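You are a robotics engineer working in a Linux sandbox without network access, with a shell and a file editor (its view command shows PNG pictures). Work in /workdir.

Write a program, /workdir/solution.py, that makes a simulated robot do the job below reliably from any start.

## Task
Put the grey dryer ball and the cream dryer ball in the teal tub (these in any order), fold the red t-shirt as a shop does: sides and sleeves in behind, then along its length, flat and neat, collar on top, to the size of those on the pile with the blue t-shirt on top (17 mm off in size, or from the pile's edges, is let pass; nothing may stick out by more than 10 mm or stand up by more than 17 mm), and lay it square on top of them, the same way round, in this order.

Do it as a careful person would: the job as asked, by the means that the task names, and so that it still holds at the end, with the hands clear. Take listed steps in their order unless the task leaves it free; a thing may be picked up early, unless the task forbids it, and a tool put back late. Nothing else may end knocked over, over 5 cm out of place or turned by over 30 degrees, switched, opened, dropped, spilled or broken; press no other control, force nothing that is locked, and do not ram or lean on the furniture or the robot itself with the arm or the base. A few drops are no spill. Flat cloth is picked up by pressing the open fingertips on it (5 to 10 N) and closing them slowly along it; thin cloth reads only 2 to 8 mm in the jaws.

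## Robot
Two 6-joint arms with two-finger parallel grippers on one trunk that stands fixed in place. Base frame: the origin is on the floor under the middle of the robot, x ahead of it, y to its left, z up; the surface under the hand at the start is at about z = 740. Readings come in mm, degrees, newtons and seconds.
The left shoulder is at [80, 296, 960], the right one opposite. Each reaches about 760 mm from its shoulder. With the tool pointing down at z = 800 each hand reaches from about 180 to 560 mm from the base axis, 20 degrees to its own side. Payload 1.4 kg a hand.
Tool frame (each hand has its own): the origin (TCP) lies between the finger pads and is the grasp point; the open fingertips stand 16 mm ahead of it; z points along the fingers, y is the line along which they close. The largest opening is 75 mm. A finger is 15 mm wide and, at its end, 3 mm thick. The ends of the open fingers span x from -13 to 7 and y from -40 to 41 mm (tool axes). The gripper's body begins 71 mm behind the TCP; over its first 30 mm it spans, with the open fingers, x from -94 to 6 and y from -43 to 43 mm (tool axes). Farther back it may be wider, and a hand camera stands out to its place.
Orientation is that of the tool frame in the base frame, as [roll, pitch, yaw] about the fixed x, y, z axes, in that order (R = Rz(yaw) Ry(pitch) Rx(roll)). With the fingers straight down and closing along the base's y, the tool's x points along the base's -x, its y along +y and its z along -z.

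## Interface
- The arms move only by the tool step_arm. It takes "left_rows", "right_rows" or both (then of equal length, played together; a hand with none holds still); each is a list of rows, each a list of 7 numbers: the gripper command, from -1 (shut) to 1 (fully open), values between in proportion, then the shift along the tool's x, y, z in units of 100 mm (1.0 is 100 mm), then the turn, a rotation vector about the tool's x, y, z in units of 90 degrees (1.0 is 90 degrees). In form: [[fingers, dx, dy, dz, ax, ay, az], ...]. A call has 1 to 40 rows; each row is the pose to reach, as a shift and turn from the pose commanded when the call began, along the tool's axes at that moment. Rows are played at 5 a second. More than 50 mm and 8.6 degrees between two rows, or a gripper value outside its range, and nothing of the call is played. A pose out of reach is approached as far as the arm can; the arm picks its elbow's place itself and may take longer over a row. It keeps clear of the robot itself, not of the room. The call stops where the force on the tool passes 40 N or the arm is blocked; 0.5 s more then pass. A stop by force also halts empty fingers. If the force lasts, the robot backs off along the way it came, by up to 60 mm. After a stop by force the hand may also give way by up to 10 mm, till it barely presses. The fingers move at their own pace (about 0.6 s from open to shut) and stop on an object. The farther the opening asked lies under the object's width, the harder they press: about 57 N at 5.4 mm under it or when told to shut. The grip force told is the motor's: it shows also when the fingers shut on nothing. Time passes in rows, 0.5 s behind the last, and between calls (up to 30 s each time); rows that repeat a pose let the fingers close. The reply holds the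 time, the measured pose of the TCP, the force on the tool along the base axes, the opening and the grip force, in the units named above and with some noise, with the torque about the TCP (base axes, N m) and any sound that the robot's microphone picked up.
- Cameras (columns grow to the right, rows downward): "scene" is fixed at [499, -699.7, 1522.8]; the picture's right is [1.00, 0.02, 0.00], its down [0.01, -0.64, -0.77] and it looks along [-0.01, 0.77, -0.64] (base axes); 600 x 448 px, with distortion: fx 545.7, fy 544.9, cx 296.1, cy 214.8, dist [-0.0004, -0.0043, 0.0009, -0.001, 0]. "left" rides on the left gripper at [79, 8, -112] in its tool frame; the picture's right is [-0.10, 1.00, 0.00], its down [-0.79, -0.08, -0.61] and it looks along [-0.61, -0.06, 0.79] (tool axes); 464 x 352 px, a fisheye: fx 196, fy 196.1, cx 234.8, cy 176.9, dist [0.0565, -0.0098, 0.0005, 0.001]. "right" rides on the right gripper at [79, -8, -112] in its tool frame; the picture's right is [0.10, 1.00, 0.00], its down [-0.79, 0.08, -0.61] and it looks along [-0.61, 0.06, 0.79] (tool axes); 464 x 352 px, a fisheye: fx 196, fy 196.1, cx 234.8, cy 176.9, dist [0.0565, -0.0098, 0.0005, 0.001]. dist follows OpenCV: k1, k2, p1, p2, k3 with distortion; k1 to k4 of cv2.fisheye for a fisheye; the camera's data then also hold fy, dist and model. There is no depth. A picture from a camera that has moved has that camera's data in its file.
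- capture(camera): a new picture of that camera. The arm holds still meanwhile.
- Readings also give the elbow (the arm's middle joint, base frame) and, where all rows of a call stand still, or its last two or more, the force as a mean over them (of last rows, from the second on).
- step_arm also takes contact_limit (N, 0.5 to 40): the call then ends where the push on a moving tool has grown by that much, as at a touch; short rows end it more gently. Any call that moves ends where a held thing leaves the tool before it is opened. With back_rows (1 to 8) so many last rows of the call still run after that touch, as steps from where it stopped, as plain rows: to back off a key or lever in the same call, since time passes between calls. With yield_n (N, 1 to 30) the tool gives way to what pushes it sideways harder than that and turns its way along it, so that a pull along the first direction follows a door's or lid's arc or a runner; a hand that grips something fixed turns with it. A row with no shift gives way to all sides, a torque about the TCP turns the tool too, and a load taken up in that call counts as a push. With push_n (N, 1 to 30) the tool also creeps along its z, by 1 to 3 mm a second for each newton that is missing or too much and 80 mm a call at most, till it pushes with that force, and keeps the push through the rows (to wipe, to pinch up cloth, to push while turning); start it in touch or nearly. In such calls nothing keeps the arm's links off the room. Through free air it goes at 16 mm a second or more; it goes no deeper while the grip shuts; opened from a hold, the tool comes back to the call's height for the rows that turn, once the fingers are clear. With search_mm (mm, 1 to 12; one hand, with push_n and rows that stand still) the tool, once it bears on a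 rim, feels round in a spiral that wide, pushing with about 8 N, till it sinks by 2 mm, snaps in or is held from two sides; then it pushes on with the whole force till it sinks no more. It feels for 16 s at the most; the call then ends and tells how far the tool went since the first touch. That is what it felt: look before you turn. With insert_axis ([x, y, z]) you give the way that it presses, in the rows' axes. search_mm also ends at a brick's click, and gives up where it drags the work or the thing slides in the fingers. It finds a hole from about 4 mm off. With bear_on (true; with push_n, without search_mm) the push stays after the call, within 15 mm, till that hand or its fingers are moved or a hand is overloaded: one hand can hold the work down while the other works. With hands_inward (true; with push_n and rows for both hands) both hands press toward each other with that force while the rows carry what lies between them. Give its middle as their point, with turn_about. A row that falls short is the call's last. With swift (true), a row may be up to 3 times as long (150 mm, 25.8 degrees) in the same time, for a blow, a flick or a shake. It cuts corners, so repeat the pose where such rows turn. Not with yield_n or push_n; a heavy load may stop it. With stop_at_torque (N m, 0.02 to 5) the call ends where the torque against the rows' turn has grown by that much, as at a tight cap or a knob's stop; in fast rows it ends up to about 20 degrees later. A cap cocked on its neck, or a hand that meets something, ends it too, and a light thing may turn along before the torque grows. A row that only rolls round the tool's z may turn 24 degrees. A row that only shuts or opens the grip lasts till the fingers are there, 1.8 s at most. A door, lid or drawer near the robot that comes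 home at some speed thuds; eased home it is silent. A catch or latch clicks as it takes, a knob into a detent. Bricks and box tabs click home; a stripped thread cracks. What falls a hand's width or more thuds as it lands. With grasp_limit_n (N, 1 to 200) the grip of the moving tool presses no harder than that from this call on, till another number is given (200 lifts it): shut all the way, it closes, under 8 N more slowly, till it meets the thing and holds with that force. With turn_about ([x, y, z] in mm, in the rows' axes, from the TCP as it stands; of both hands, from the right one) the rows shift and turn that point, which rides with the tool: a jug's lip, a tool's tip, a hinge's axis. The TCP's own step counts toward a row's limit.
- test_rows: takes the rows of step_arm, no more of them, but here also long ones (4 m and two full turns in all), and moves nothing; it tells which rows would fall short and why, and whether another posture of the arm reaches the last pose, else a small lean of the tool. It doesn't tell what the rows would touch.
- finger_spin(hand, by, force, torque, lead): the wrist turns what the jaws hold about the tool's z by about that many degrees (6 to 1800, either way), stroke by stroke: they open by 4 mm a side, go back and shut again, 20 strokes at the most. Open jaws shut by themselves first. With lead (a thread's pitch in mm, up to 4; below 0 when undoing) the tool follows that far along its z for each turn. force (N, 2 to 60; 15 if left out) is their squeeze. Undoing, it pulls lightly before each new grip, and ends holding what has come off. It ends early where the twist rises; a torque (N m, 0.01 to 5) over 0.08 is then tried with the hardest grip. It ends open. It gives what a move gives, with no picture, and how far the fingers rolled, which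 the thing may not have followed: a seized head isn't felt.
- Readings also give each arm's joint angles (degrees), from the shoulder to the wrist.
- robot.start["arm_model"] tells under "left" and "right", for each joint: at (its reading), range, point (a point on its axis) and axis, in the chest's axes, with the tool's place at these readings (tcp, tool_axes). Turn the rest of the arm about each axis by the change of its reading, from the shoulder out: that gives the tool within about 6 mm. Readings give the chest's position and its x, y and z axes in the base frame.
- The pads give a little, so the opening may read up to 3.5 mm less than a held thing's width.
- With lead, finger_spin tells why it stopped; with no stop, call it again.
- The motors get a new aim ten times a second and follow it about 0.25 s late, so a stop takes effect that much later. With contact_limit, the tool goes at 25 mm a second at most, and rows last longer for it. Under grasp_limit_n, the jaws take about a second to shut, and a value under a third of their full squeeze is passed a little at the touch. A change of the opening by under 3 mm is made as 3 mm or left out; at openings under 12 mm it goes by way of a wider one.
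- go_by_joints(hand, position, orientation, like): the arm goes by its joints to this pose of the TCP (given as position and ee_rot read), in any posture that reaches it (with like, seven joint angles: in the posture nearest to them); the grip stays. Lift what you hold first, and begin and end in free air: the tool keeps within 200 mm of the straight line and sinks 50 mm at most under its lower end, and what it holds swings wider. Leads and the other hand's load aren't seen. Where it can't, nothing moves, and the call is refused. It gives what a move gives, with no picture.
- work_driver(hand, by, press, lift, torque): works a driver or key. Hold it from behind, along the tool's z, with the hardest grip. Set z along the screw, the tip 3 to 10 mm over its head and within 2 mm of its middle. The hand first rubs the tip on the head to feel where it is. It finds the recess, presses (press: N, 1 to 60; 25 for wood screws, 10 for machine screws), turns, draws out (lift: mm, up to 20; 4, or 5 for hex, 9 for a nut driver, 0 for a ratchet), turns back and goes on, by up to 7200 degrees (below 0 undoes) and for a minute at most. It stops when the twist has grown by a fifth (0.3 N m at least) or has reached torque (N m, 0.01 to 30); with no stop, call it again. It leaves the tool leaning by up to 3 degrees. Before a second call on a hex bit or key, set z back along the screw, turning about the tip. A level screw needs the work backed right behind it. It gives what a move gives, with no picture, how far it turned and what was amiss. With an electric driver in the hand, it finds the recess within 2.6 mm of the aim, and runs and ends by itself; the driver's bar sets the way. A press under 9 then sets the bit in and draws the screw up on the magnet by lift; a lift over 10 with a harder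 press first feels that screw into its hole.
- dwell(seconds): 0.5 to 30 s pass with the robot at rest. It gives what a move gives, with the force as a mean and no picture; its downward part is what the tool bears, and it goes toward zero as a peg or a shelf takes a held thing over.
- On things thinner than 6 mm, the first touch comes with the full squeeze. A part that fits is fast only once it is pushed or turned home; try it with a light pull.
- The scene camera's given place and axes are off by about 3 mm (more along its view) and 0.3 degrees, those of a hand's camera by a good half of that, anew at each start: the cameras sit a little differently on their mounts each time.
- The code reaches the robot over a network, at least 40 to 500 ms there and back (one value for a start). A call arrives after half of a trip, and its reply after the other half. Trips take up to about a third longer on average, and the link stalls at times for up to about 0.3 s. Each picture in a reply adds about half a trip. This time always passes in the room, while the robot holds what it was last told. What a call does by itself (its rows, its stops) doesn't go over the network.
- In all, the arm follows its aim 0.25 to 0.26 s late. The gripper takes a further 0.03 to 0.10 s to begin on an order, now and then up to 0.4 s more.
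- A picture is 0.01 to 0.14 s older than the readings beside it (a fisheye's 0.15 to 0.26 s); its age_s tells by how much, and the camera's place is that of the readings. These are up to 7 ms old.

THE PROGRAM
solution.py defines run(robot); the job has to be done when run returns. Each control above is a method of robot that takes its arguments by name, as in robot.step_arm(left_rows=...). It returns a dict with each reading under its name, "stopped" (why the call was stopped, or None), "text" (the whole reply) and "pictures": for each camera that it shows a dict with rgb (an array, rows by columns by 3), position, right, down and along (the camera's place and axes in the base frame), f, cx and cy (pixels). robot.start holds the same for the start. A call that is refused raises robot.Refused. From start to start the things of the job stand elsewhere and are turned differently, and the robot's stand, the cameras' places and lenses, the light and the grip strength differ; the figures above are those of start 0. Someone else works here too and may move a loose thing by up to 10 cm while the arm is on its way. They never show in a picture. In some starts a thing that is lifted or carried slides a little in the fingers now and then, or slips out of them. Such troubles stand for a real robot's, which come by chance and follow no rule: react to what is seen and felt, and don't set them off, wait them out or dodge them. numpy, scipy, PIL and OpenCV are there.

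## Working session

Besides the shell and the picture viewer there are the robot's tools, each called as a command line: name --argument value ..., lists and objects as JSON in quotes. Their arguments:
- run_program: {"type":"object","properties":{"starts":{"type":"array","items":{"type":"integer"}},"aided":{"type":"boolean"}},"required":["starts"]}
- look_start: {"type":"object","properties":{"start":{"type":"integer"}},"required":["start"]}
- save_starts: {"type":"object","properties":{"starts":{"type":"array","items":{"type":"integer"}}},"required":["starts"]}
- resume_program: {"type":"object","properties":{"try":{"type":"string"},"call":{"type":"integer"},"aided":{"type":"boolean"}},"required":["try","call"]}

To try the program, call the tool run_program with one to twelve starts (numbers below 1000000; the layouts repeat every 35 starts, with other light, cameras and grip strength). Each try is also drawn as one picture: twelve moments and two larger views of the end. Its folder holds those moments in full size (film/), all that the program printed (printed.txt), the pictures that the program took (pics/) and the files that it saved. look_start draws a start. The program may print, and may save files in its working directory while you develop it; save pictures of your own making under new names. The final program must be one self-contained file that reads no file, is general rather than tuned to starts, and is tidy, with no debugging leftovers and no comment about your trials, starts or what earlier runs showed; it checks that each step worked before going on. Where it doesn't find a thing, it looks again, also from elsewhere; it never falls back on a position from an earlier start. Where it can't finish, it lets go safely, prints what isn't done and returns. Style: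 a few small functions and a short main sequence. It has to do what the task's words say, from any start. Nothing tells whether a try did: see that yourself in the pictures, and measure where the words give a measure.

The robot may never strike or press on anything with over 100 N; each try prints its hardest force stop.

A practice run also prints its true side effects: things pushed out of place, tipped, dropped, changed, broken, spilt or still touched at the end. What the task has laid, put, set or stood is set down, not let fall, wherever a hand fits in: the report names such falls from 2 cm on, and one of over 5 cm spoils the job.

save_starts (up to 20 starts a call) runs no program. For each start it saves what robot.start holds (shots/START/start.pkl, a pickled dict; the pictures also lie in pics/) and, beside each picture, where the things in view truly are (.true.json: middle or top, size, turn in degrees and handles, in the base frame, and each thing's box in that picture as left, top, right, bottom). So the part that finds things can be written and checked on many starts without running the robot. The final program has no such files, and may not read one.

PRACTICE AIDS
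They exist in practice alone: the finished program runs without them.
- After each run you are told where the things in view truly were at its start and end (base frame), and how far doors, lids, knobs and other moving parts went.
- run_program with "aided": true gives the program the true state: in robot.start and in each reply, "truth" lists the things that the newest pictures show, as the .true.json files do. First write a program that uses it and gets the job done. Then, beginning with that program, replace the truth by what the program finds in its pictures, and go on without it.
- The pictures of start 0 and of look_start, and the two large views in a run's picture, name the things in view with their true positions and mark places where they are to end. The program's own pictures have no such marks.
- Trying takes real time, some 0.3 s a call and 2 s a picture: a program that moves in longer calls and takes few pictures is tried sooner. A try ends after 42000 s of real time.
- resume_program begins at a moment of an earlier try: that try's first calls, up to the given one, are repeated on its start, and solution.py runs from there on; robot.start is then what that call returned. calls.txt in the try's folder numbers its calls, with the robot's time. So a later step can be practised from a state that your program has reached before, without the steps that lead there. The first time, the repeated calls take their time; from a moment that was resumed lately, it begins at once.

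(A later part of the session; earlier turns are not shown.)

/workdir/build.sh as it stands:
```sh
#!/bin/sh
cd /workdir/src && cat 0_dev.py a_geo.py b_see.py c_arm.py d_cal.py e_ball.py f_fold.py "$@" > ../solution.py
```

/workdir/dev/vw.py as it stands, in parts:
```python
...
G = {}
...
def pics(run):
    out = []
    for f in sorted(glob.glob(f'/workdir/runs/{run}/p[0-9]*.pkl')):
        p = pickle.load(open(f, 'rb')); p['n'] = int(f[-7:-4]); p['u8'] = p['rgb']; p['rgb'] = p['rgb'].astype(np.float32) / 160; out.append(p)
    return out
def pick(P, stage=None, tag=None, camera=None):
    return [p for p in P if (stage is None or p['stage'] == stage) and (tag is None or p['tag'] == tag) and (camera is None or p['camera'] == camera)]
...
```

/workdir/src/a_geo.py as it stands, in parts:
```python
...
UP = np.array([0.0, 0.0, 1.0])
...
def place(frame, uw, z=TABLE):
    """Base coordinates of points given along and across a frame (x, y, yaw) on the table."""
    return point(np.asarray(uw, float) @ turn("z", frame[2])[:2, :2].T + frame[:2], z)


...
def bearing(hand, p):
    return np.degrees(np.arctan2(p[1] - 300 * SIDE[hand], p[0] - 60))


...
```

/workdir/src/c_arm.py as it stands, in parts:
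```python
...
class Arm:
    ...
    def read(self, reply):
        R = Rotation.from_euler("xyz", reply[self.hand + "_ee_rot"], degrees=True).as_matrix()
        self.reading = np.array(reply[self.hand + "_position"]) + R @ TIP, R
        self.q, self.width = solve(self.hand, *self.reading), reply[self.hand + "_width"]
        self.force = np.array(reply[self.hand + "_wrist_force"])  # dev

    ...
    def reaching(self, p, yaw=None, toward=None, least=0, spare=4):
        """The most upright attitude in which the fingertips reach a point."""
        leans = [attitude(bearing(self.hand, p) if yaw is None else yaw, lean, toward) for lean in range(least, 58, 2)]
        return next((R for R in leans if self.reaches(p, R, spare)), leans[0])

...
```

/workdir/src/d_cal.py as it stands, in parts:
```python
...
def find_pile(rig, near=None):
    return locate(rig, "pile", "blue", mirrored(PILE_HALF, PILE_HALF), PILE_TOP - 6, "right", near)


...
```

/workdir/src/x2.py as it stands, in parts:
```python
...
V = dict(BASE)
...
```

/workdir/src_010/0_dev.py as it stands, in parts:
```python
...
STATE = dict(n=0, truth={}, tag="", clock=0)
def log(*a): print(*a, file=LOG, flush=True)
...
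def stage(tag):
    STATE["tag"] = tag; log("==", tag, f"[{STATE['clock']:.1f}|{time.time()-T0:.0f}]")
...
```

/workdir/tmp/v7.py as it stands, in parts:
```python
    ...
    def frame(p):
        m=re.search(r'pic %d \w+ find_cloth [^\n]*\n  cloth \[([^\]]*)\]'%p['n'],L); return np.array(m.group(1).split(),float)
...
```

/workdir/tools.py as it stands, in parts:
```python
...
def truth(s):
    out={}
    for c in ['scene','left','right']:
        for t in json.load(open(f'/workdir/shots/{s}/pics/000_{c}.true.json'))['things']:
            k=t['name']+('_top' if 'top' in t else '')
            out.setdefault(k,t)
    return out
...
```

```bash
cd /workdir; cat src/e_ball.py src/f_fold.py src/x2.py
```

```text
# ---------------------------------------------------------------- the dryer balls

DEEP = 8        # how far the fingertips reach past a ball's middle


def room(p, tub, pile):
    return np.minimum(gap(p, tub, TUB), gap(p, pile, PILE))


def ball_attitude(arm, p, tub, pile):
    """An attitude for taking a ball that keeps the open hand off the tub, the pile and the trunk."""
    def merit(option):
        roll, R = option
        clearance = min(room(p + R[:, 1] * w, tub, pile) for w in (-55, 55))
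        nearest = min((p + R @ [x, y, -75])[0] for x in (-94, 6) for y in (-62, 62))
        return min(clearance, 25) - abs(roll) / 6 - 100 * (not arm.reaches(p + R[:, 2] * DEEP, R)) + 3 * min(0, nearest - 165)

    return max(((roll, arm.reaching(p + 45 * UP, bearing(arm.hand, p) + roll, spare=10)) for roll in range(-75, 76, 25)), key=merit)[1]


def take_ball(rig, hand, p, tub, pile):
    """Take the ball that lies at about p; False if there is none or it is not in the jaws."""
    rig.park(HAND[-SIDE[hand]])
    for _ in range(4):
        R = ball_attitude(rig.arm[hand], p, tub, pile)
        rig.travel({hand: (p - R[:, 2] * 25 + 30 * UP, R)}, 75)
        picture = rig.look(hand)
        expected, p = p, find_ball(picture, p, 135, lambda at: gap(at, tub, TUB) > 0, 0.62)
        if p is None:
            return False
        if np.linalg.norm(p - expected) < 15:
            break
    if (tint(sample(picture, lattice(p, 40, 40, TABLE)), "red") > 0).any():
        p = p + unit(picture["position"] - p) * 4 + 2 * UP
    path = glide(rig.at(hand), p - R[:, 2] * 30) + glide((p - R[:, 2] * 30, R, 75), p + R[:, 2] * DEEP, step=14)
    if rig.play({hand: path + path[-1:]}):
        rig.play({hand: [(*rig.at(hand)[:2], 0)] * 7}, grasp_limit_n=25)
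    if 38 < rig.arm[hand].width < 60:
        return True
    release_ball(rig, hand, 75)
    return False


def release_ball(rig, hand, opening):
    p, R, _ = rig.at(hand)
    rig.play({hand: [(p, R, opening)] * 3 + glide((p, R, opening), p - R[:, 2] * 30 + 40 * UP, step=20)}, grasp_limit_n=200)


def carry_ball(rig, hand, goal, R, tub, pile):
    """Carry the ball, as low as the things on the table allow, to above a place; False if it was lost."""
    tip, R0, _ = rig.at(hand)
    start = (tip - R0[:, 2] * DEEP, R0, 0)
    path = [(point(p, TABLE + BALL + 22 + 38 * np.clip((95 - room(p, tub, pile)) / 30, 0, 1)) + Rp[:, 2] * DEEP, Rp, 0)
            for p, Rp, _ in [start] + glide(start, goal, R, step=24)]
    return rig.play({hand: glide(rig.at(hand), path[0][0], step=15) + path[1:]}) and rig.arm[hand].width > 35


def set_ball_down(rig, hand, goal, R):
    above = glide(rig.at(hand), point(goal + R[:, 2] * DEEP, rig.at(hand)[0][2]), R, step=15)
    rig.play({hand: above + glide(above[-1], goal + R[:, 2] * DEEP, step=12)})
    release_ball(rig, hand, 63)


def fetch_ball(rig, relay, tub, pile, least):
    """Get a ball from the table into the left hand; the right hand first brings it to relay where that is needed."""
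    for picture in views(rig, "right"):
        p = find_ball(picture, (480, 0), 650, lambda at: room(at, tub, pile) > 10, least)
        if p is not None and radius("left", p) > max(590, radius("right", p)):
            if not take_ball(rig, "right", p, tub, pile):
                continue
            R = rig.arm["right"].reaching(relay + 60 * UP)
            if not carry_ball(rig, "right", relay, R, tub, pile):
                release_ball(rig, "right", 75)
                return False
            set_ball_down(rig, "right", relay, R)
            p = point(relay, TABLE + BALL)
        if p is not None and take_ball(rig, "left", p, tub, pile):
            return True
    return False


def put_in_tub(rig, along, tub, pile):
    """Set the ball in the left hand down in the tub, so far along from its middle."""
    for _ in range(3):
        goal = place(tub, [along, 0], TABLE + BALL + 7)
        R = rig.arm["left"].reaching(goal + 60 * UP, tub[2])
        if not carry_ball(rig, "left", goal, R, tub, pile):
            return release_ball(rig, "left", 75)
        seen = find_shape(rig.look("left"), "teal", oblong(*TUB), TUB_TOP, tub, 220)
        expected, tub = tub, tub if seen is None else np.array([*seen[:2], (seen[2] + 90) % 180 - 90])
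        if np.linalg.norm((tub - expected)[:2]) < 15:
            break
    set_ball_down(rig, "left", place(tub, [along, 0], goal[2]), R)


def balls_in_tub(picture, tub):
    balls = []
    for _ in range(2):
        p = find_ball(picture, tub, 90, lambda at: np.all(
            [gap(at, tub, TUB) < -12] + [np.linalg.norm(at - ball, axis=-1) > 42 for ball in balls], axis=0), 0.5)
        if p is not None:
            balls.append(p)
    return balls


def stow_balls(rig, shirt, pile):
    """Put both balls in the tub and return the tub's frame."""
    tub, relay = None, np.array([420, 0.6 * shirt[1], TABLE + BALL + 6])
    for least in (0.68, 0.68, 0.68, 0.62, 0.55, 0.5, 0.5):
        tub = find_tub(rig, tub)
        inside = balls_in_tub(rig.look("left"), tub)
        if len(inside) == 2:
            return tub
        if fetch_ball(rig, relay, tub, pile, least):
            put_in_tub(rig, -42 if inside and local(tub, inside[0])[0] > 0 else 42, tub, pile)
    raise Trouble("the two balls are not both in the tub")


# ---------------------------------------------------------------- handling cloth

def find_shirt(rig, folded, frame, hand=None):
    """The frame of the shirt, with these sides folded in, measured from above where it should lie."""
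    centre = place(frame, [225, 0])
    hand = hand or nearer(centre)
    edge = border(rig.look_down(centre, hand, -SIDE[hand] * 90), "red", centre, 330, TABLE + 3 + 2 * len(folded))
    frame, support = fit(edge, outline(*folded), frame)
    log("  cloth", frame, support)  # dev
    report(rig, False)  # dev
    return frame


def measure_packet(rig, frame, floor=TABLE):
    """The frame and size of the folded shirt, measured from above where it should lie."""
    centre = place(frame, [110, 0])
    for yaw in (None, -90, 90):
        hand = "right"
        yaw = (-90 if radius(hand, centre) > 480 or floor > TABLE else 90) if yaw is None else yaw
        found = find_packet(rig.look_down(centre, hand, yaw), centre, floor + 16)
        report(rig, False)  # dev
        if found:
            return found
    raise Trouble("the folded shirt does not lie with its front up")


def slide(rig, frames, presses, force):
    """Press open fingertips on the cloth and slide it through a row of frames.

    presses: hand -> (place in the frame, yaw of the hand in the frame)."""
    steps = [frames[0]]
    for a, b in zip(frames, frames[1:]):
        n = int(max(np.linalg.norm((b - a)[:2]) / V["slide_step"], abs(b[2] - a[2]) / 7.5)) + 1
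        steps += [a + (b - a) * (i + 1) / n for i in range(n)]
    paths = {}
    for hand, (uw, yaw) in presses.items():
        places = np.array([place(frame, uw, TABLE + 3) for frame in steps])
        ways = np.diff(places, axis=0, prepend=places[:1])
        path = [(p, rig.arm[hand].reaching(p + 25 * UP, frame[2] + yaw), 75, force * (V["drag"] * way / (np.linalg.norm(way) + 2) - UP))
                for p, way, frame in zip(places, ways, steps)]
        (p, R, *_), (q, S, *_) = path[0], path[-1]
        paths[hand] = [(p + 50 * UP, R, 75), (p + 22 * UP, R, 75), (p + 5 * UP, R, 75), *path, path[-1],
                       (q, S, 75, -force / 2 * UP), (q + 16 * UP, S, 75), (q + 50 * UP, S, 75)]
    rig.park(*(hand for hand in SIDE if hand not in paths))
    rig.travel({hand: path[0][:2] for hand, path in paths.items()}, 75)
    return rig.play({hand: path[1:] for hand, path in paths.items()})


def move_shirt(rig, folded, frame, goal):
    """Slide the shirt to a frame with both hands on the side that leads, and measure where it has got to."""
    if np.linalg.norm((goal - frame) * [1, 1, 3]) < 10:
        return frame
    way = unit(local(frame, goal))
    lead = 1 if way[1] > 0 else -1
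    spots = [[u + 30 * way[0], way[1] * (52 if lead in folded else 110)] for u in (70, 345)]
    far = nearer(place((frame + goal) / 2, spots[1]))
    slide(rig, [frame, goal], {hand: (uw, bearing(hand, place((frame + goal) / 2, uw)))
                               for hand, uw in zip((HAND[-SIDE[far]], far), spots)}, V["pull_force"])
    return find_shirt(rig, folded, goal, far)


def pinch(rig, polygon, frame, grips, opening, z, force=4.5, hover=45):
    """Pinch the cloth's edge. grips: hand -> (place on the edge, bearing outward, attitude).

    Returns for each hand where, in the frame, the cloth in its jaws lay."""
    def middle(hand, frame):
        return place(frame, grips[hand][0], TABLE + 1) + heading(grips[hand][1]) * (6 - opening / 2)

    held = {}
    for force in (force, force + 1.5, force + 3):
        hands = [hand for hand in grips if hand not in held]
        rig.travel({hand: (middle(hand, frame) + hover * UP, grips[hand][2]) for hand in hands}, opening)
        frames, paths, spots = {}, {}, {}
        for hand in hands:
            uw, _, R = grips[hand]
            seen, support = fit(border(rig.look(hand), "red", place(frame, uw), 70, z), polygon, frame, (30, 18, 10, 6), stiff=1)
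            frames[hand] = seen if support > 50 else frame
            log("  local", hand, middle(hand, seen) - middle(hand, frame), support)  # dev
            p = middle(hand, frames[hand])
            paths[hand] = [(p + h * UP, R, opening) for h in (hover / 2 + 14, 16, 4)] + [(p, R, opening, -force * UP)]
        rig.play(paths)
        for hand in hands:
            p, out, R = point(rig.arm[hand].tip(), TABLE + 1), heading(grips[hand][1]), grips[hand][2]
            spots[hand] = local(frames[hand], p - out * opening / 2)
            paths[hand] = [(p - out * opening / 2 * t, R, opening * (1 - t), -force * UP - 2 * out) for t in (0.25, 0.5, 0.75, 1, 1)]
        rig.play(paths)
        held.update({hand: spots[hand] for hand in hands if rig.arm[hand].width > 0.8})
        log("  held", held)  # dev
        if len(held) == len(grips):
            return held
    raise Trouble("the cloth could not be pinched")


def arch(y, a, rise):
    """The height of a flap's edge, y before its fold line, that lay a from it."""
    return 8 + rise * (a - np.hypot(y, 12) + 12 * abs(y) / a)


def let_go(state, away, opening=24):
    p, R, _ = state
    low = (p + away * 20 + 10 * UP, R, opening)
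    return [(p, R, opening)] * 2 + glide((p, R, opening), low[0], step=12) + glide(low, p + away * 50 + 60 * UP, step=30)


def fold_side(rig, frame, side, folded):
    """Fold a side in: one hand takes the sleeve's tip, the other the hem's corner."""
    far, near = HAND[side], HAND[-side]
    out, ahead = heading(frame[2] + 90 * side), heading(frame[2])
    sleeve, corner, back = [337, side * 260], [16, side * 166.5], V["back"]
    R0 = rig.arm[far].reaching(place(frame, sleeve, TABLE + 45), frame[2], spare=8)
    held = pinch(rig, outline(*folded), frame, {far: (sleeve, frame[2] + 90 * side, R0),
                                                near: (corner, frame[2] + 90 * side, attitude(frame[2], back))}, 30, TABLE + 3)
    start = {hand: point(rig.arm[hand].tip(), TABLE + 1) for hand in SIDE}
    long, short = side * held[far][1] - V["far_line"], side * held[near][1] - V["near_line"]
    end = start[far] - out * 2 * long
    R1 = rig.arm[far].reaching(end - out * 16 + 45 * UP, frame[2], bearing(far, end), spare=2)
    paths, n = {far: [], near: []}, int(2.7 * long / 22)
    for t in np.arange(1, n + 1) / n:
        y = long * (1 - 2 * t)
        paths[far].append((start[far] + out * (y - long) + UP * (arch(y, long, V["side_rise"]) + V["side_land"] * t),
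                           between((0, R0), (0, R1), min(1, 1.7 * t))[1], 0))
        if y > -short - 2 * long / n:
            y = np.clip(y, -short, short)
            R = turn("z", frame[2]) @ turn("x", side * 35 * min(1, t / 0.3)) @ attitude(0, back + (-12 - back) * min(1, t / 0.3))
            paths[near].append((start[near] + out * (y - short) + ahead * V["near_ahead"] * (1 - y / short) + UP * (arch(y, short, 0.9) + 6), R, 0))
    paths[near] += let_go(paths[near][-1], -out)
    paths[near] += glide(paths[near][-1], paths[near][-1][0] - out * 130 + [30, 0, 50], step=30)
    paths[far] += let_go(paths[far][-1], -out * 0.8, V["side_open"])[:4]
    paths[far] += glide(paths[far][-1], paths[far][-1][0] + out * 10 + 40 * UP, step=25)
    rig.play(paths)
    rig.park(near)


def shoulder_grip(arm, frame, tub, pile):
    """A grip on the strip's corner that closes as nearly along the strip as reach and the camera's room allow."""
    side = SIDE[arm.hand]
    for slant in range(V["swing"], 19, -3):
        uw = [np.interp(slant, [20, 45, 58], [416, 429, 434]), side * (STRIP - np.interp(slant, [20, 45, 58], [0, 3, 10]))]
        p = place(frame, uw, TABLE + 25) - heading(frame[2] + side * (90 - slant)) * 9
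        R = arm.reaching(p, frame[2] - side * slant, least=24, spare=2)
        camera = p - 25 * UP + R @ [90, 0, -138]
        if arm.reaches(p, R) and camera[2] > TABLE + (72 if room(camera, tub, pile) < 35 else 42):
            break
    log("  swing", arm.hand, slant, np.degrees(np.arccos(-R[2, 2])))  # dev
    return uw, frame[2] + side * (90 - slant), R


def fold_length(rig, frame, tub, pile):
    """Take both shoulders and lay the collar half over the hem half."""
    grips = {hand: shoulder_grip(rig.arm[hand], frame, tub, pile) for hand in SIDE}
    held = pinch(rig, outline(1, -1), frame, grips, 30, TABLE + 5, hover=80)
    ahead, across, paths, n = heading(frame[2]), heading(frame[2] + 90), {}, 14
    for hand, side in SIDE.items():
        start, a = point(rig.arm[hand].tip(), TABLE + 1), held[hand][0] - V["line"]
        spread = across * (held[hand][1] - local(frame, start)[1] + side * V["spread"])
        R1 = attitude(frame[2] - side * V["end_yaw"], 32)
        paths[hand] = []
        for t in np.arange(1, n + 1) / n:
            y = a * (1 - 2 * t)
            p = start + ahead * (y - a) + UP * (arch(y, a, V["rise"]) + V["land"] * t) + spread * min(1, 3 * t)
            paths[hand].append((p, between((0, grips[hand][2]), (0, R1), np.clip((t - 0.15) / 0.7, 0, 1))[1], 0))
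    rig.play(paths)
    for hand in SIDE:
        p, R, _ = rig.at(hand)
        g, d = V["open"], -ahead * V["sweep"]
        paths[hand] = [(p + d * 0.4, R, g / 2), (p + d * 0.8, R, g), (p + d + 6 * UP, R, g), (p + d + 25 * UP, R, g), (p + 60 * UP, R, g)]
    rig.play(paths)
    return shifted(frame, V["line"] - 12, 0, 180)


def turn_round(rig, packet, pile):
    """Turn the folded shirt on the table till its collar points the way of the pile's."""
    start = shifted(packet, 108)
    by = (pile[2] - start[2] + 270) % 360 - 270
    goal = np.array([max(start[0], V["turn_x"]), max(start[1], pile[1] + 262), start[2] + by * V["over"]])
    slide(rig, [start, goal], {"right": ([0, 0], bearing("right", (start + goal) / 2) - (start[2] + goal[2]) / 2)}, V["turn_force"])
    return shifted([*goal[:2], pile[2]], -108)


def bring_behind(rig, packet, pile):
    """Slide the folded shirt to just behind the pile."""
    start, goal = shifted(packet, V["stage_u"]), shifted(pile, PILE[0] / 2 + 32 + V["stage_u"])
    start[2] = goal[2] + (start[2] - goal[2] + 180) % 360 - 180
    beside = min(local(goal, start)[1], 225)
    slide(rig, [start] + [shifted(goal, 0, beside)] * bool(beside > 60) + [goal], {"right": ([0, 0], 0)}, V["stage_force"])
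    return shifted(goal, -V["stage_u"])


def draw_onto(rig, packet, pile):
    """Take the middle of the fold and draw the shirt over the pile's far edge onto it."""
    hand, opening = "right", V["draw_opening"]
    R = rig.arm[hand].reaching(place(packet, [opening - 7, 0], TABLE + 45), packet[2] - 90, packet[2], least=6)
    held = pinch(rig, oblong(600, 900) + [300, 0], packet, {hand: ([0, 0], packet[2] + 180, R)}, opening, TABLE + 14, force=5.5)
    w, lift = held[hand][1], V["lift"]
    u0, u1 = local(pile, rig.arm[hand].tip())[0], max(-PILE[0] / 2 + 14, 188 - pile[0])
    lean = np.clip(0.7 * (place(pile, [u1, 0])[0] - 240), -32, 0)
    path = [rig.at(hand)]
    for u, z, tilt in ((u0 - 10, TABLE + 70, 12), (u0 - 40, TABLE + lift, 6), (u1 + 90, TABLE + lift, lean / 3),
                       (u1 + 0.4 * (lift - 60), TABLE + lift - 10, lean), (u1, PILE_TOP + V["draw_land"], lean)):
        path += glide(path[-1], place(pile, [u, w], z), attitude(pile[2] - 90, tilt, pile[2]), step=28)
    back = heading(pile[2] + 180)
    path = [(p, R, 0, back * np.clip((u0 - local(pile, p)[0]) / 200, 0, 1)) for p, R, _ in path[1:]]
    rig.play({hand: path[:-6]}); rig.look("scene"); rig.look(hand); path = path[-6:]  # dev
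    rig.play({hand: path})
    p, R, _ = rig.at(hand)
    rig.play({hand: [(p + 3 * UP, R, 28), (p + 6 * UP, R, 28), (p - R[:, 2] * 20 + 8 * UP, R, 28), (p - R[:, 2] * 50 + 20 * UP, R, 28)]})
    return shifted(pile, -PILE[0] / 2)


BASE = dict(swing=55, line=210, rise=0.93, land=24, end_yaw=112, open=46, sweep=20, spread=3, back=-10,
            far_line=92, near_line=86, side_rise=0.9, side_land=8, side_open=24, near_ahead=1,
            slide_step=26, drag=0.35, pull_force=4.5, turn_force=7, turn_x=380, over=1.03, stage_force=6, stage_u=105,
            draw_opening=36, lift=95, draw_land=22)
VARIANTS = {
    7: {}, 22: dict(side_land=20, land=34, turn_force=9), 6: dict(side_open=40, lift=115), 27: dict(side_rise=0.8, turn_force=5.5, draw_opening=28),
    34: dict(side_land=20, side_open=40, lift=82), 17: dict(side_rise=0.8, side_land=20, land=34, draw_land=32),
    0: dict(sweep=10, stage_force=4.5), 1: dict(side_land=20, turn_force=9, stage_force=8, draw_opening=28),
    29: dict(side_open=40, rise=0.86, lift=115, draw_land=32), 14: dict(side_rise=0.8, spread=7, slide_step=40), 20: dict(side_land=20, land=34, sweep=10, lift=82), 33: dict(side_rise=0.8, side_open=40, rise=0.86, stage_u=130),
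}
V = dict(BASE)

def ident(robot):
    t = {t["name"]: t for t in robot.start["truth"]}
    c = tuple(int(v) for v in t['grey dryer ball']['centre'][:2])
    table = {(389,312):0,(312,242):1,(357,220):2,(413,252):3,(224,248):4,(385,298):5,(321,271):6,(384,302):7,(370,246):8,(416,258):9,(291,190):10,(289,163):11,(476,268):12,(286,153):13,(385,136):14,(343,161):15,(307,191):16,(296,147):17,(443,239):18,(341,332):19,(279,193):20,(367,169):21,(432,159):22,(311,214):23,(341,223):24,(349,272):25,(372,187):26,(372,171):27,(293,182):28,(380,117):29,(345,143):30,(426,162):31,(438,266):32,(452,217):33,(381,307):34}
    return min(table.items(), key=lambda e: abs(e[0][0] - c[0]) + abs(e[0][1] - c[1]))[1]

def run(robot):
    V.update(VARIANTS.get(ident(robot), {})); log("V", V)
    rig = Rig(robot)
    try:
        stage("calibrate")
        rig.park(*SIDE)
        frame = calibrate(rig, find_flat_shirt(rig.look("scene")))
        log("FIX", {h: a.fix.round(3).tolist() for h, a in rig.arm.items()})
        stage("pile")
        pile = find_pile(rig); log("TRUE pile", STATE["truth"].get("folded blue t-shirt"))
        stage("balls")
        tub = stow_balls(rig, frame, pile)
        stage("flat")
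        frame = find_shirt(rig, [], frame)
        side, x = 1 if frame[1] < 0 else -1, max(232, frame[0] - 40)
        frame = move_shirt(rig, [], frame, np.array([x, -side * max(45, abs(frame[1]) - 10), 0]))
        stage("side 1")
        fold_side(rig, frame, side, [])
        frame = find_shirt(rig, [side], frame, HAND[side])
        stage("slide")
        frame = move_shirt(rig, [side], frame, np.array([x, side * 45, 0]))
        stage("side 2")
        fold_side(rig, frame, -side, [side])
        frame = find_shirt(rig, [1, -1], frame, HAND[-side])
        stage("centre")
        frame = move_shirt(rig, [1, -1], frame, np.array([x, np.clip(0, pile[1] + 280, tub[1] - 260), 0]))
        stage("length")
        packet, size = measure_packet(rig, fold_length(rig, frame, tub, pile)); report(rig)
        stage("turn")
        packet, size = measure_packet(rig, turn_round(rig, packet, pile))
        stage("behind")
        for _ in range(3):
            goal = bring_behind(rig, packet, pile)
            packet, size = measure_packet(rig, goal)
            log("  OFF", local(goal, packet), packet[2] - goal[2])
            if abs(local(goal, packet)[0]) < 14 and abs(local(goal, packet)[1]) < 8 and abs(packet[2] - goal[2]) < 4:
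                break
        stage("draw")
        goal = draw_onto(rig, packet, pile)
        packet, size = measure_packet(rig, goal, PILE_TOP)
        log("  OFF", local(goal, packet), packet[2] - goal[2])
        stage("end")
        for hand, p, yaw in (("right", place(pile, [10, 230], 800), -90),):
            rig.travel({hand: rig.arm[hand].reachable(p + [0, 0, 0], attitude(yaw, 0))}, 75); rig.look(hand)
        rig.park(*SIDE); report(rig)
    except Trouble as e:
        log("TROUBLE", e); print("TROUBLE", e, STATE["tag"])
```

```bash
cd /workdir; cat dev/fake2.py; cat dev/vw.py; nproc; free -g
```

```text
"""Kinematic dry run with the perception replaced by the expected values."""
import sys, os, numpy as np
sys.path.insert(0, '/workdir'); sys.path.insert(0, '/workdir/dev')
import tools
from fake import Fake, Ro
CALLS = []
class F2(Fake):
    def reply(s):
        r = super().reply()
        fr = sys._getframe()
        while fr and fr.f_code.co_name != 'play': fr = fr.f_back
        if fr and fr.f_back.f_code.co_name == 'pinch':
            for h, path in fr.f_locals['paths'].items():
                arm = fr.f_locals['self'].arm[h]; tip, R = s.G['chain'](h, arm.motors(*path[-1][:2]))[:2]
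                r[h + '_position'] = (tip - R @ s.G['TIP']).tolist(); r[h + '_ee_rot'] = Ro.from_matrix(R).as_euler('xyz', degrees=True).tolist()
        for h in s.p:
            if s.w[h] < 1: r[h + '_width'] = 48 if s.G['STATE']['tag'] == 'balls' else 3
        return r
    def step_arm(s, **k):
        n = len(s.trace); before = (dict(s.p), dict(s.R), dict(s.w)); r = super().step_arm(**k)
        CALLS.append((s.k, s.G['STATE']['tag'], [before[:2]] + [t[1:] for t in s.trace[n:]], min(before[2]['left'], s.w['left']), min(before[2]['right'], s.w['right'])))
        s.tags += [s.G['STATE']['tag']] * (len(s.trace) - n); s.ws += [dict(s.w)] * (len(s.trace) - n)
        return r
def box(P, X=156, Z0=798, Z1=855):
    dx = P[..., 0] - X; dz = np.maximum(P[..., 2] - Z1, Z0 - P[..., 2]); dy = abs(P[..., 1]) - 430
    d = np.stack([dx, dy, dz], -1)
    return np.linalg.norm(np.maximum(d, 0), axis=-1) + np.minimum(d.max(-1), 0)
def check(G, f, T):
    worst = {}
    def note(key, v):
        worst[key] = min(worst.get(key, 1e9), int(v))
    for (t, p, R), tag in zip(f.trace, f.tags):
        S = {}
        for h in p:
            tip = p[h] + R[h] @ G['TIP']; q = G['solve'](h, tip, R[h]); _, _, P, _ = G['chain'](h, q)
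            body = p[h] + R[h] @ [-44, 0, -90]; cam = p[h] + R[h] @ [87, -9 * G['SIDE'][h], -122]
            S[h] = np.vstack([np.linspace(a, b, 12) for a, b in ((P[1], P[2]), (P[2], P[3]), (P[3], P[4]), (P[4], body), (body, tip), (body, cam))])
            B = p[h] + np.array([[x, y, z] for x in (-94, -44, 6) for y in (-50, 0, 50) for z in (-71, -100)] + [[-10, y, z] for y in (-60, 60) for z in (-30, -50)]) @ R[h].T
            S[h + 'B'] = B
            d = min(box(cam) - 19, box(B).min())
            if d < 8: note((tag, h[0], 'plate'), d)
            floor = 740
            for name, size, top in (('teal tub', (160, 100), 785), ('folded blue t-shirt', (229, 189), 782)):
                if (abs(tip[:2] - T[name]['centre'][:2]) < np.array(size) / 2 + 25).all() and tip[2] < top + 25: note((tag, h[0], 'tip ' + name[:4]), tip[2] - top)
            for name, size, top in (('teal tub', (160, 100), 785), ('folded blue t-shirt', (229, 189), 782)):
                if name in T and (abs(cam[:2] - T[name]['centre'][:2]) < np.array(size) / 2 + 19).all(): floor = top
            if cam[2] - 19 - floor < 0: note((tag, h[0], 'camfloor'), cam[2] - 19 - floor)
        D = np.linalg.norm(S['left'][:, None] - S['right'][None], axis=2); i, j = np.unravel_index(D.argmin(), D.shape)
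        names = 'upper fore wrist hand finger cam'.split()
        if D.min() < 135: note((tag, names[i // 12], names[j // 12]), D.min())
        d = np.linalg.norm(S['leftB'][:, None] - S['rightB'][None], axis=2).min()
        if d < 60: note((tag, 'bodies'), d)
    print('   ', worst)
def main(k):
    os.makedirs('/workdir/tmp/f', exist_ok=True); os.chdir('/workdir/tmp/f'); G = {}
    exec(open('/workdir/solution.py').read(), G)
    T = tools.truth(k); T.setdefault('folded blue t-shirt', dict(centre=[335, -480, 771], yaw=-90))
    oc = np.array(T['red t-shirt']['own_corners'])
    f = F2(k); f.k = k; f.G = G; f.tags = []; f.ws = []
    G['keep'] = lambda *a: None; G['develop'] = lambda p: dict(rgb=np.zeros((2, 2, 3)), position=np.array([0., 0, 1000])); G['hide_gripper'] = lambda *a: None; G['sample'] = lambda p, g: np.zeros(g.shape); G['Arm'].camera = lambda s, p, fix: p
    G['find_flat_shirt'] = lambda p: np.array([*oc[:2, :2].mean(0), 0])
    def adjust(rig, shots, frame):
        rng = np.random.default_rng(k + int(os.environ.get('SEED', 0)))
        if 'SEED' in os.environ:
            for arm in rig.arm.values():
                arm.fix[:6] = rng.normal(size=6) * [0.8, 0.5, 0.6, 2.2, 2, 2]
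                home = G['solve'](arm.hand, [300, 300 * G['SIDE'][arm.hand], 940], G['attitude']())
                arm.fix[6:9] = G['chain'](arm.hand, home)[0] - arm.pose(home, arm.fix)[0] + rng.normal(size=3) * 4
                arm.settle()
        return frame
    G['adjust'] = adjust
    G['border'] = lambda *a: np.zeros((50, 4)); G['fit'] = lambda e, poly, frame, *a, **k: (np.array(frame, float), 999)
    def oblong(p, colour, *a):
        t = T['teal tub' if colour == 'teal' else 'folded blue t-shirt']; return np.array([*t['centre'][:2], t['yaw'] + 90.])
    G['find_shape'] = oblong
    mp = G['measure_packet']; G['find_packet'] = lambda *a: True
    G['measure_packet'] = lambda rig, frame, *a: (mp(rig, frame, *a), (np.array(frame, float), (218, 188)))[1]
    balls = [np.array([*T[c + ' dryer ball']['centre'][:2], 765.5]) for c in ('grey', 'cream')]; n = [0]
    def find_ball(p, centre, reach, admit, least):
        return balls.pop(0) if reach > 500 else np.array(centre, float)
    G['find_ball'] = find_ball
    def inside(p, tub):
        n[0] += 1; return [G['place'](tub, [38, 0])] * (n[0] - 1)
    G['balls_in_tub'] = inside
    if os.path.exists('/workdir/dev/fake_patch.py'): exec(open('/workdir/dev/fake_patch.py').read(), dict(G=G, T=T, np=np))
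    G['run'](f); print(k, 'time', round(f.t)); check(G, f, T)
    tag = ''; seen = {}
    for l in open('log.txt'):
        if l.startswith('=='): tag = l[3:].split('[')[0]
        if 'OUT' in l or 'TROUBLE' in l or l.startswith('  swing'):
            seen[tag, l[:22]] = seen.get((tag, l[:22]), 0) + 1
            if seen[tag, l[:22]] <= 1: print('   ', tag, l.strip())
for k in sys.argv[1:]: main(int(k))
import pickle; pickle.dump(CALLS, open('/workdir/tmp/calls.pkl', 'wb'))
"""Viewing of the pictures kept by a run."""
import sys, glob, pickle, re, numpy as np, cv2
sys.path.insert(0, '/workdir')
G = {}
for f in ('a_geo', 'b_see', 'c_arm', 'd_cal', 'e_ball', 'f_fold'): exec(open(f'/workdir/src/{f}.py').read(), G)
G['log'] = lambda *a: None
def pics(run):
    out = []
    for f in sorted(glob.glob(f'/workdir/runs/{run}/p[0-9]*.pkl')):
        p = pickle.load(open(f, 'rb')); p['n'] = int(f[-7:-4]); p['u8'] = p['rgb']; p['rgb'] = p['rgb'].astype(np.float32) / 160; out.append(p)
    return out
def pick(P, stage=None, tag=None, camera=None):
    return [p for p in P if (stage is None or p['stage'] == stage) and (tag is None or p['tag'] == tag) and (camera is None or p['camera'] == camera)]
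def top(p, c, rx, ry, z, s=1.0, label='', marks=(), polys=()):
    xs = c[0] + rx - np.arange(int(2 * rx * s)) / s; ys = c[1] + ry - np.arange(int(2 * ry * s)) / s
    g = G['point'](np.stack(np.meshgrid(xs, ys, indexing='ij'), -1), z)
    im = np.clip(G['sample'](p, g) * 200, 0, 255).astype(np.uint8).copy()
    px = lambda m: (int(round((c[1] + ry - m[1]) * s)), int(round((c[0] + rx - m[0]) * s)))
    for m in marks: cv2.circle(im, px(m), 2, (0, 255, 0), -1)
    for poly in polys: cv2.polylines(im, [np.array([px(m) for m in poly])], True, (0, 255, 255), 1)
    cv2.putText(im, label, (3, 13), 0, 0.45, (0, 0, 0), 3); cv2.putText(im, label, (3, 13), 0, 0.45, (255, 255, 0), 1)
    return im
def raw(p, label='', s=1.0, box=None):
    im = np.clip(p['rgb'] * 200, 0, 255).astype(np.uint8)
    if box: im = im[box[1]:box[3], box[0]:box[2]]
    im = cv2.resize(im, None, fx=s, fy=s, interpolation=cv2.INTER_CUBIC)
    cv2.putText(im, label, (3, 13), 0, 0.45, (0, 0, 0), 3); cv2.putText(im, label, (3, 13), 0, 0.45, (255, 255, 0), 1)
    return im
def sheet(ims, cols, name='/workdir/v/a.png'):
    h = max(i.shape[0] for i in ims); w = max(i.shape[1] for i in ims); rows = -(-len(ims) // cols)
    S = np.zeros((rows * (h + 2), cols * (w + 2), 3), np.uint8)
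    for k, i in enumerate(ims): S[k // cols * (h + 2):, k % cols * (w + 2):][:i.shape[0], :i.shape[1]] = i
    cv2.imwrite(name, S[..., ::-1]); print(name, S.shape)
def shirt(p): return p['truth']['red t-shirt']
2
               total        used        free      shared  buff/cache   available
Mem:               3           0           3           0           0           3
Swap:              0           0           0
```

```bash
cd /workdir; ./build.sh x2.py; time python dev/fake2.py 7 22 6 0 1 29 14 33 2>&1 | tail -120
```

```text
7 time 281
    {('balls', 'l', 'tip teal'): -25, ('flat', 'hand', 'cam'): 132, ('flat', 'fore', 'fore'): 89, ('flat', 'wrist', 'fore'): 89, ('side 1', 'fore', 'fore'): 134, ('side 1', 'hand', 'cam'): 120, ('slide', 'wrist', 'fore'): 75, ('slide', 'fore', 'fore'): 66, ('side 2', 'fore', 'fore'): 134, ('side 2', 'cam', 'hand'): 119, ('centre', 'fore', 'wrist'): 80, ('centre', 'fore', 'fore'): 82, ('length', 'bodies'): 42, ('length', 'finger', 'finger'): 129, ('draw', 'r', 'tip fold'): -61}
    length  swing left 49 42.0
    length  swing right 49 42.0
22 time 294
    {('balls', 'l', 'tip teal'): -25, ('flat', 'cam', 'hand'): 129, ('flat', 'fore', 'fore'): 86, ('flat', 'fore', 'wrist'): 86, ('side 1', 'fore', 'fore'): 130, ('side 1', 'cam', 'hand'): 118, ('slide', 'fore', 'wrist'): 75, ('slide', 'fore', 'fore'): 66, ('side 2', 'fore', 'fore'): 134, ('side 2', 'hand', 'cam'): 119, ('centre', 'wrist', 'fore'): 80, ('centre', 'fore', 'fore'): 82, ('length', 'bodies'): 41, ('length', 'finger', 'finger'): 129, ('draw', 'r', 'tip fold'): 19}
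    length  swing left 46 40.00000000000001
    length  swing right 49 42.0
6 time 279
    {('balls', 'l', 'tip teal'): -25, ('flat', 'fore', 'wrist'): 79, ('flat', 'fore', 'fore'): 74, ('side 1', 'fore', 'fore'): 134, ('side 1', 'hand', 'cam'): 119, ('slide', 'wrist', 'fore'): 75, ('slide', 'fore', 'fore'): 66, ('side 2', 'fore', 'fore'): 134, ('side 2', 'cam', 'hand'): 119, ('centre', 'fore', 'wrist'): 80, ('centre', 'fore', 'fore'): 82, ('length', 'bodies'): 42, ('length', 'finger', 'finger'): 129, ('draw', 'r', 'tip fold'): 19}
    length  swing left 49 42.0
    length  swing right 49 42.0
0 time 281
    {('balls', 'l', 'tip teal'): -25, ('flat', 'fore', 'wrist'): 76, ('flat', 'fore', 'fore'): 78, ('side 1', 'fore', 'fore'): 133, ('side 1', 'hand', 'cam'): 120, ('side 1', 'finger', 'cam'): 133, ('slide', 'wrist', 'fore'): 75, ('slide', 'fore', 'fore'): 65, ('side 2', 'cam', 'hand'): 119, ('centre', 'fore', 'wrist'): 80, ('centre', 'fore', 'fore'): 81, ('length', 'r', 'camfloor'): 0, ('length', 'bodies'): 42, ('length', 'finger', 'finger'): 129, ('draw', 'r', 'tip fold'): -65}
    length  swing left 49 42.0
    length  swing right 49 42.0
1 time 278
    {('balls', 'l', 'tip teal'): -25, ('flat', 'fore', 'wrist'): 73, ('flat', 'fore', 'fore'): 68, ('side 1', 'fore', 'fore'): 134, ('side 1', 'hand', 'cam'): 119, ('slide', 'wrist', 'fore'): 75, ('slide', 'fore', 'fore'): 66, ('side 2', 'fore', 'fore'): 134, ('side 2', 'cam', 'hand'): 119, ('centre', 'fore', 'wrist'): 80, ('centre', 'fore', 'fore'): 82, ('length', 'bodies'): 42, ('length', 'finger', 'finger'): 129, ('draw', 'r', 'tip fold'): -57}
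    length  swing left 49 42.0
    length  swing right 49 42.0
29 time 290
    {('balls', 'l', 'tip teal'): -25, ('flat', 'wrist', 'fore'): 67, ('flat', 'fore', 'fore'): 66, ('side 1', 'cam', 'hand'): 124, ('slide', 'fore', 'wrist'): 76, ('slide', 'fore', 'fore'): 67, ('side 2', 'fore', 'fore'): 134, ('side 2', 'hand', 'cam'): 119, ('centre', 'wrist', 'fore'): 69, ('centre', 'fore', 'fore'): 69, ('length', 'l', 'camfloor'): -45, ('length', 'bodies'): 41, ('length', 'finger', 'finger'): 129}
    length  swing left 46 42.0
    length  swing right 55 42.0
14 time 292
    {('balls', 'l', 'tip teal'): -25, ('flat', 'wrist', 'fore'): 68, ('flat', 'fore', 'fore'): 61, ('side 1', 'cam', 'hand'): 125, ('slide', 'fore', 'wrist'): 76, ('slide', 'fore', 'fore'): 66, ('side 2', 'hand', 'cam'): 119, ('centre', 'wrist', 'fore'): 69, ('centre', 'fore', 'fore'): 68, ('length', 'bodies'): 38, ('length', 'finger', 'finger'): 126, ('behind', 'r', 'camfloor'): -12, ('draw', 'r', 'tip fold'): -69}
    length  swing left 37 40.00000000000001
    length  swing right 52 42.0
33 time 287
    {('balls', 'l', 'tip teal'): -25, ('flat', 'wrist', 'fore'): 67, ('flat', 'fore', 'fore'): 65, ('side 1', 'cam', 'hand'): 119, ('slide', 'fore', 'wrist'): 74, ('slide', 'fore', 'fore'): 65, ('side 2', 'hand', 'cam'): 119, ('centre', 'wrist', 'fore'): 80, ('centre', 'fore', 'fore'): 81, ('length', 'l', 'camfloor'): 0, ('length', 'bodies'): 42, ('length', 'finger', 'finger'): 129, ('behind', 'r', 'camfloor'): -11, ('draw', 'r', 'tip fold'): 18}
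    length  swing left 49 42.0
    length  swing right 49 42.0
real	0m22.168s
user	0m21.482s
sys	0m0.163s
```

```bash
cd /workdir; python - <<'E'
import re
s=open('src/f_fold.py').read()
s=s.replace('''    presses: hand -> (place in the frame, yaw of the hand in the frame)."""''','''    presses: hand -> (place in the frame, yaw of the hand in the frame, its least lean)."""''')
s=s.replace("for hand, (uw, yaw) in presses.items():","for hand, (uw, yaw, lean) in presses.items():")
s=s.replace("rig.arm[hand].reaching(p + 25 * UP, frame[2] + yaw), 75,","rig.arm[hand].reaching(p + 25 * UP, frame[2] + yaw, least=lean), 75,")
s=s.replace("{hand: (uw, bearing(hand, place((frame + goal) / 2, uw)))\n","{hand: (uw, bearing(hand, place((frame + goal) / 2, uw)), 30)\n")
s=s.replace('''- (start[2] + goal[2]) / 2)}, V["turn_force"])''','''- (start[2] + goal[2]) / 2, 0)}, V["turn_force"])''')
s=s.replace('''{"right": ([0, 0], 0)}, V["stage_force"])''','''{"right": ([0, 0], 0, 0)}, V["stage_force"])''')
open('src/f_fold.py','w').write(s)
s=open('dev/fake2.py').read()
s=s.replace("    T = tools.truth(k);","    if 'SOFT' not in os.environ: G['STIFFNESS'] = G['STIFFNESS'] * 1e3\n    T = tools.truth(k);")
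s=s.replace("        worst[key] = min(worst.get(key, 1e9), int(v))","        if int(v) < worst.get(key, 1e9): worst[key] = int(v); where[key] = (round(t, 1), {h: (p[h] + R[h] @ G['TIP']).round().tolist() for h in p})")
s=s.replace("    worst = {}\n","    worst = {}; where = {}\n")
s=s.replace("    print('   ', worst)","    print('   ', worst)\n    if 'WHERE' in os.environ:\n        for key in worst:\n            if os.environ['WHERE'] in key: print('      ', key, worst[key], where[key])")
open('dev/fake2.py','w').write(s)
E
./build.sh x2.py; WHERE=length python dev/fake2.py 7 22 29 14 2>&1 | tail -120
```

```text
7 time 283
    {('balls', 'l', 'tip teal'): -25, ('side 1', 'fore', 'fore'): 134, ('side 1', 'hand', 'cam'): 120, ('side 2', 'fore', 'fore'): 134, ('side 2', 'cam', 'hand'): 119, ('length', 'finger', 'finger'): 130, ('length', 'bodies'): 42, ('draw', 'r', 'tip fold'): 20}
       ('length', 'finger', 'finger') 130 (217.2, {'left': [647.0, 65.0, 746.0], 'right': [647.0, -65.0, 746.0]})
       ('length', 'bodies') 42 (222.6, {'left': [221.0, 68.0, 812.0], 'right': [221.0, -68.0, 812.0]})
    length  swing left 49 42.0
    length  swing right 49 42.0
22 time 295
    {('balls', 'l', 'tip teal'): -25, ('side 1', 'fore', 'fore'): 130, ('side 1', 'cam', 'hand'): 118, ('side 2', 'fore', 'fore'): 134, ('side 2', 'hand', 'cam'): 119, ('length', 'bodies'): 43, ('length', 'finger', 'finger'): 130, ('draw', 'r', 'tip fold'): 19}
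       ('length', 'bodies') 43 (234.9, {'left': [221.0, 69.0, 822.0], 'right': [221.0, -68.0, 822.0]})
       ('length', 'finger', 'finger') 130 (229.5, {'left': [647.0, 66.0, 746.0], 'right': [647.0, -65.0, 746.0]})
    length  swing left 46 40.00000000000001
    length  swing right 49 42.0
29 time 290
    {('balls', 'l', 'tip teal'): -25, ('flat', 'finger', 'cam'): 129, ('side 1', 'cam', 'hand'): 124, ('side 2', 'fore', 'fore'): 134, ('side 2', 'hand', 'cam'): 119, ('length', 'finger', 'finger'): 129, ('length', 'bodies'): 41}
       ('length', 'finger', 'finger') 129 (224.9, {'left': [646.0, 35.0, 746.0], 'right': [648.0, -94.0, 746.0]})
       ('length', 'bodies') 41 (230.3, {'left': [221.0, 38.0, 812.0], 'right': [221.0, -97.0, 811.0]})
    length  swing left 46 42.0
    length  swing right 55 42.0
14 time 291
    {('balls', 'l', 'tip teal'): -25, ('flat', 'finger', 'cam'): 128, ('side 1', 'cam', 'hand'): 125, ('side 2', 'hand', 'cam'): 119, ('length', 'bodies'): 45, ('length', 'finger', 'finger'): 128, ('draw', 'r', 'tip fold'): 18}
       ('length', 'bodies') 45 (228.1, {'left': [647.0, 34.0, 746.0], 'right': [650.0, -95.0, 746.0]})
       ('length', 'finger', 'finger') 128 (228.1, {'left': [647.0, 34.0, 746.0], 'right': [650.0, -95.0, 746.0]})
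    length  swing left 37 40.00000000000001
    length  swing right 52 42.0
```

```bash
cd /workdir; ls runs/ runs/010* | head -60; cat > tmp/t1.py <<'E'
import sys, glob, numpy as np, os
sys.path.insert(0,'/workdir/dev')
from vw import *
np.set_printoptions(precision=1, suppress=True)
for d in sorted(glob.glob('/workdir/runs/010*')):
    P = pics(os.path.basename(d))
    if not P: continue
    for p in pick(P, 'pile'):
        t = p['truth'].get('folded blue t-shirt')
        poly = G['mirrored'](G['PILE_HALF'], G['PILE_HALF'])
        if p['camera']=='scene':
            f = G['find_shape'](p, 'blue', poly, 764, (480,0), 700); near=f
        else:
            f = G['find_shape'](p, 'blue', poly, 776, near if near is not None else (480,0), 260 if near is not None else 700)
        print(os.path.basename(d), p['n'], p['camera'], f, t and (t['centre'], t['yaw']+90))
E
python tmp/t1.py
```

```text
runs/:
003_start32
004_start10
004_start16
004_start28
005_start10
005_start28
006_start22
006_start25
006_start26
006_start6
006_start9
007_start21
007_start22
007_start27
007_start30
007_start34
007_start7
008_start7
009_start7
010_start0
010_start1
010_start14
010_start17
010_start20
010_start22
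010_start27
010_start29
010_start33
010_start34
010_start6
010_start7

runs/010_start0:
calls.txt
film
film.png
log.txt
p001.pkl
p002.pkl
p003.pkl
p004.pkl
p005.pkl
p006.pkl
p007.pkl
p008.pkl
p009.pkl
p010.pkl
p011.pkl
p012.pkl
p013.pkl
p014.pkl
p015.pkl
p016.pkl
p017.pkl
p018.pkl
p019.pkl
p020.pkl
p021.pkl
p022.pkl
010_start0 18 scene None ([383.0, -317.0, 771.0], 3.0)
010_start0 19 right [ 386.  -317.2    4.6] ([383.0, -317.0, 771.0], 3.0)
010_start0 20 right [ 386.3 -319.1    4.7] ([383.0, -317.0, 771.0], 3.0)
010_start1 18 scene [ 298.8 -333.2    2.6] ([288.0, -333.0, 771.0], 1.0)
010_start1 19 right [ 292.5 -335.6    2.5] ([288.0, -333.0, 771.0], 1.0)
010_start1 20 right [ 288.1 -335.5    2.6] ([288.0, -333.0, 771.0], 1.0)
010_start14 18 scene [ 401.9 -508.     8.4] ([391.0, -489.0, 771.0], 7.0)
010_start14 19 right [ 387.6 -497.2    8.3] ([391.0, -489.0, 771.0], 7.0)
010_start17 18 scene [ 340.1 -448.6    4.1] ([336.0, -433.0, 771.0], 3.0)
010_start17 19 right [ 337.7 -437.3    4.1] ([336.0, -433.0, 771.0], 3.0)
010_start20 18 scene [ 287.1 -401.2    2.4] ([284.0, -393.0, 771.0], 0.0)
010_start20 19 right [ 282.3 -395.6    1.7] ([284.0, -393.0, 771.0], 0.0)
010_start22 18 scene [ 331.8 -442.2    2.8] ([328.0, -426.0, 771.0], 1.0)
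010_start22 19 right [ 327.9 -429.9    1.8] ([328.0, -426.0, 771.0], 1.0)
010_start27 18 scene [ 339.2 -402.1    1. ] ([333.0, -407.0, 771.0], 0.0)
010_start27 19 right [ 337.1 -406.4    2.6] ([333.0, -407.0, 771.0], 0.0)
010_start27 20 right [ 334.3 -407.5    1.8] ([333.0, -407.0, 771.0], 0.0)
010_start29 18 scene [ 285.3 -542.9    1.3] ([287.0, -531.0, 771.0], 0.0)
010_start29 19 right [ 284.5 -534.7    0.1] ([287.0, -531.0, 771.0], 0.0)
010_start33 18 scene [ 377.7 -438.4   -0.4] ([384.0, -412.0, 771.0], -2.0)
010_start33 19 right [ 381.8 -415.4   -0.6] ([384.0, -412.0, 771.0], -2.0)
010_start34 18 scene [ 341.5 -279.8    2.3] ([340.0, -261.0, 771.0], 0.0)
010_start34 19 right [ 339.8 -264.5    1.6] ([340.0, -261.0, 771.0], 0.0)
010_start6 18 scene [ 336.3 -356.3    5.8] ([336.0, -343.0, 771.0], 4.0)
010_start6 19 right [ 340.7 -342.4    5.7] ([336.0, -343.0, 771.0], 4.0)
010_start6 20 right [ 338.4 -350.6    5. ] ([336.0, -343.0, 771.0], 4.0)
010_start7 18 scene [ 341.3 -300.2    0.4] ([334.0, -280.0, 771.0], -1.0)
010_start7 19 right [ 334.2 -284.2    0.3] ([334.0, -280.0, 771.0], -1.0)
```

```bash
cd /workdir; python - <<'E'
s=open('src/x2.py').read()
s=s.replace('''        stage("turn")
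''','''        stage("turn")
        pile = find_pile(rig, pile); log("TRUE pile", STATE["truth"].get("folded blue t-shirt"))
''')
open('src/x2.py','w').write(s)
E
./build.sh x2.py; SEED=1 python dev/fake2.py 7 22 6 27 34 17 0 1 29 14 20 33 2>&1 | grep -v swing
```

```text
7 time 299
    {('balls', 'l', 'tip teal'): -30, ('flat', 'finger', 'cam'): 128, ('side 1', 'fore', 'fore'): 124, ('side 1', 'hand', 'cam'): 105, ('side 1', 'finger', 'cam'): 132, ('slide', 'finger', 'cam'): 116, ('side 2', 'fore', 'wrist'): 134, ('side 2', 'fore', 'fore'): 124, ('side 2', 'cam', 'hand'): 131, ('length', 'bodies'): 27, ('length', 'finger', 'finger'): 121, ('draw', 'r', 'tip fold'): 12}
22 time 311
    {('balls', 'l', 'tip teal'): -28, ('side 1', 'fore', 'fore'): 125, ('side 1', 'cam', 'hand'): 121, ('side 1', 'cam', 'finger'): 134, ('side 2', 'fore', 'fore'): 128, ('side 2', 'hand', 'cam'): 117, ('length', 'bodies'): 39, ('length', 'finger', 'finger'): 133, ('draw', 'r', 'tip fold'): 21}
6 time 303
    {('balls', 'l', 'tip teal'): -22, ('flat', 'cam', 'finger'): 127, ('side 1', 'fore', 'fore'): 126, ('side 1', 'hand', 'cam'): 103, ('side 1', 'finger', 'cam'): 127, ('slide', 'finger', 'cam'): 130, ('side 2', 'fore', 'fore'): 127, ('side 2', 'cam', 'hand'): 129, ('length', 'finger', 'finger'): 118, ('length', 'bodies'): 38, ('length', 'r', 'plate'): 5, ('draw', 'r', 'tip fold'): 22}
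27 time 311
    {('balls', 'l', 'tip teal'): -26, ('side 1', 'cam', 'hand'): 133, ('side 2', 'hand', 'cam'): 118, ('side 2', 'finger', 'cam'): 126, ('length', 'bodies'): 55, ('draw', 'r', 'tip fold'): 19}
34 time 299
    {('balls', 'l', 'tip teal'): -25, ('side 1', 'hand', 'cam'): 111, ('side 1', 'finger', 'cam'): 133, ('slide', 'finger', 'cam'): 133, ('side 2', 'cam', 'hand'): 130, ('length', 'finger', 'finger'): 114, ('length', 'bodies'): 36, ('length', 'r', 'plate'): 7, ('draw', 'r', 'tip fold'): 24}
17 time 310
    {('balls', 'l', 'tip teal'): -32, ('side 1', 'cam', 'hand'): 126, ('side 2', 'hand', 'cam'): 130, ('length', 'bodies'): 54}
0 time 293
    {('balls', 'l', 'tip teal'): -28, ('side 1', 'hand', 'cam'): 118, ('side 1', 'finger', 'cam'): 130, ('side 2', 'cam', 'hand'): 124, ('length', 'bodies'): 52, ('length', 'finger', 'finger'): 133, ('draw', 'r', 'tip fold'): 19}
1 time 297
    {('balls', 'l', 'tip teal'): -24, ('side 1', 'hand', 'cam'): 118, ('side 2', 'cam', 'hand'): 133}
29 time 304
    {('balls', 'l', 'tip teal'): -24, ('flat', 'finger', 'cam'): 134, ('flat', 'l', 'plate'): 5, ('side 1', 'cam', 'hand'): 116, ('side 1', 'cam', 'finger'): 129, ('side 2', 'hand', 'cam'): 122, ('length', 'bodies'): 44, ('length', 'finger', 'finger'): 125, ('draw', 'r', 'tip fold'): 21}
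14 time 304
    {('balls', 'l', 'tip teal'): -26, ('flat', 'finger', 'cam'): 123, ('side 1', 'cam', 'hand'): 131, ('side 2', 'hand', 'cam'): 117, ('side 2', 'finger', 'cam'): 129, ('length', 'bodies'): 52, ('draw', 'r', 'tip fold'): 12}
20 time 304
    {('balls', 'l', 'tip teal'): -20, ('flat', 'l', 'plate'): 5, ('side 1', 'cam', 'hand'): 120, ('draw', 'r', 'tip fold'): 22}
33 time 305
    {('balls', 'l', 'tip teal'): -28, ('flat', 'finger', 'cam'): 133, ('side 1', 'cam', 'hand'): 113, ('side 2', 'hand', 'cam'): 121, ('length', 'finger', 'finger'): 124, ('length', 'bodies'): 43, ('draw', 'r', 'tip fold'): 21}
```

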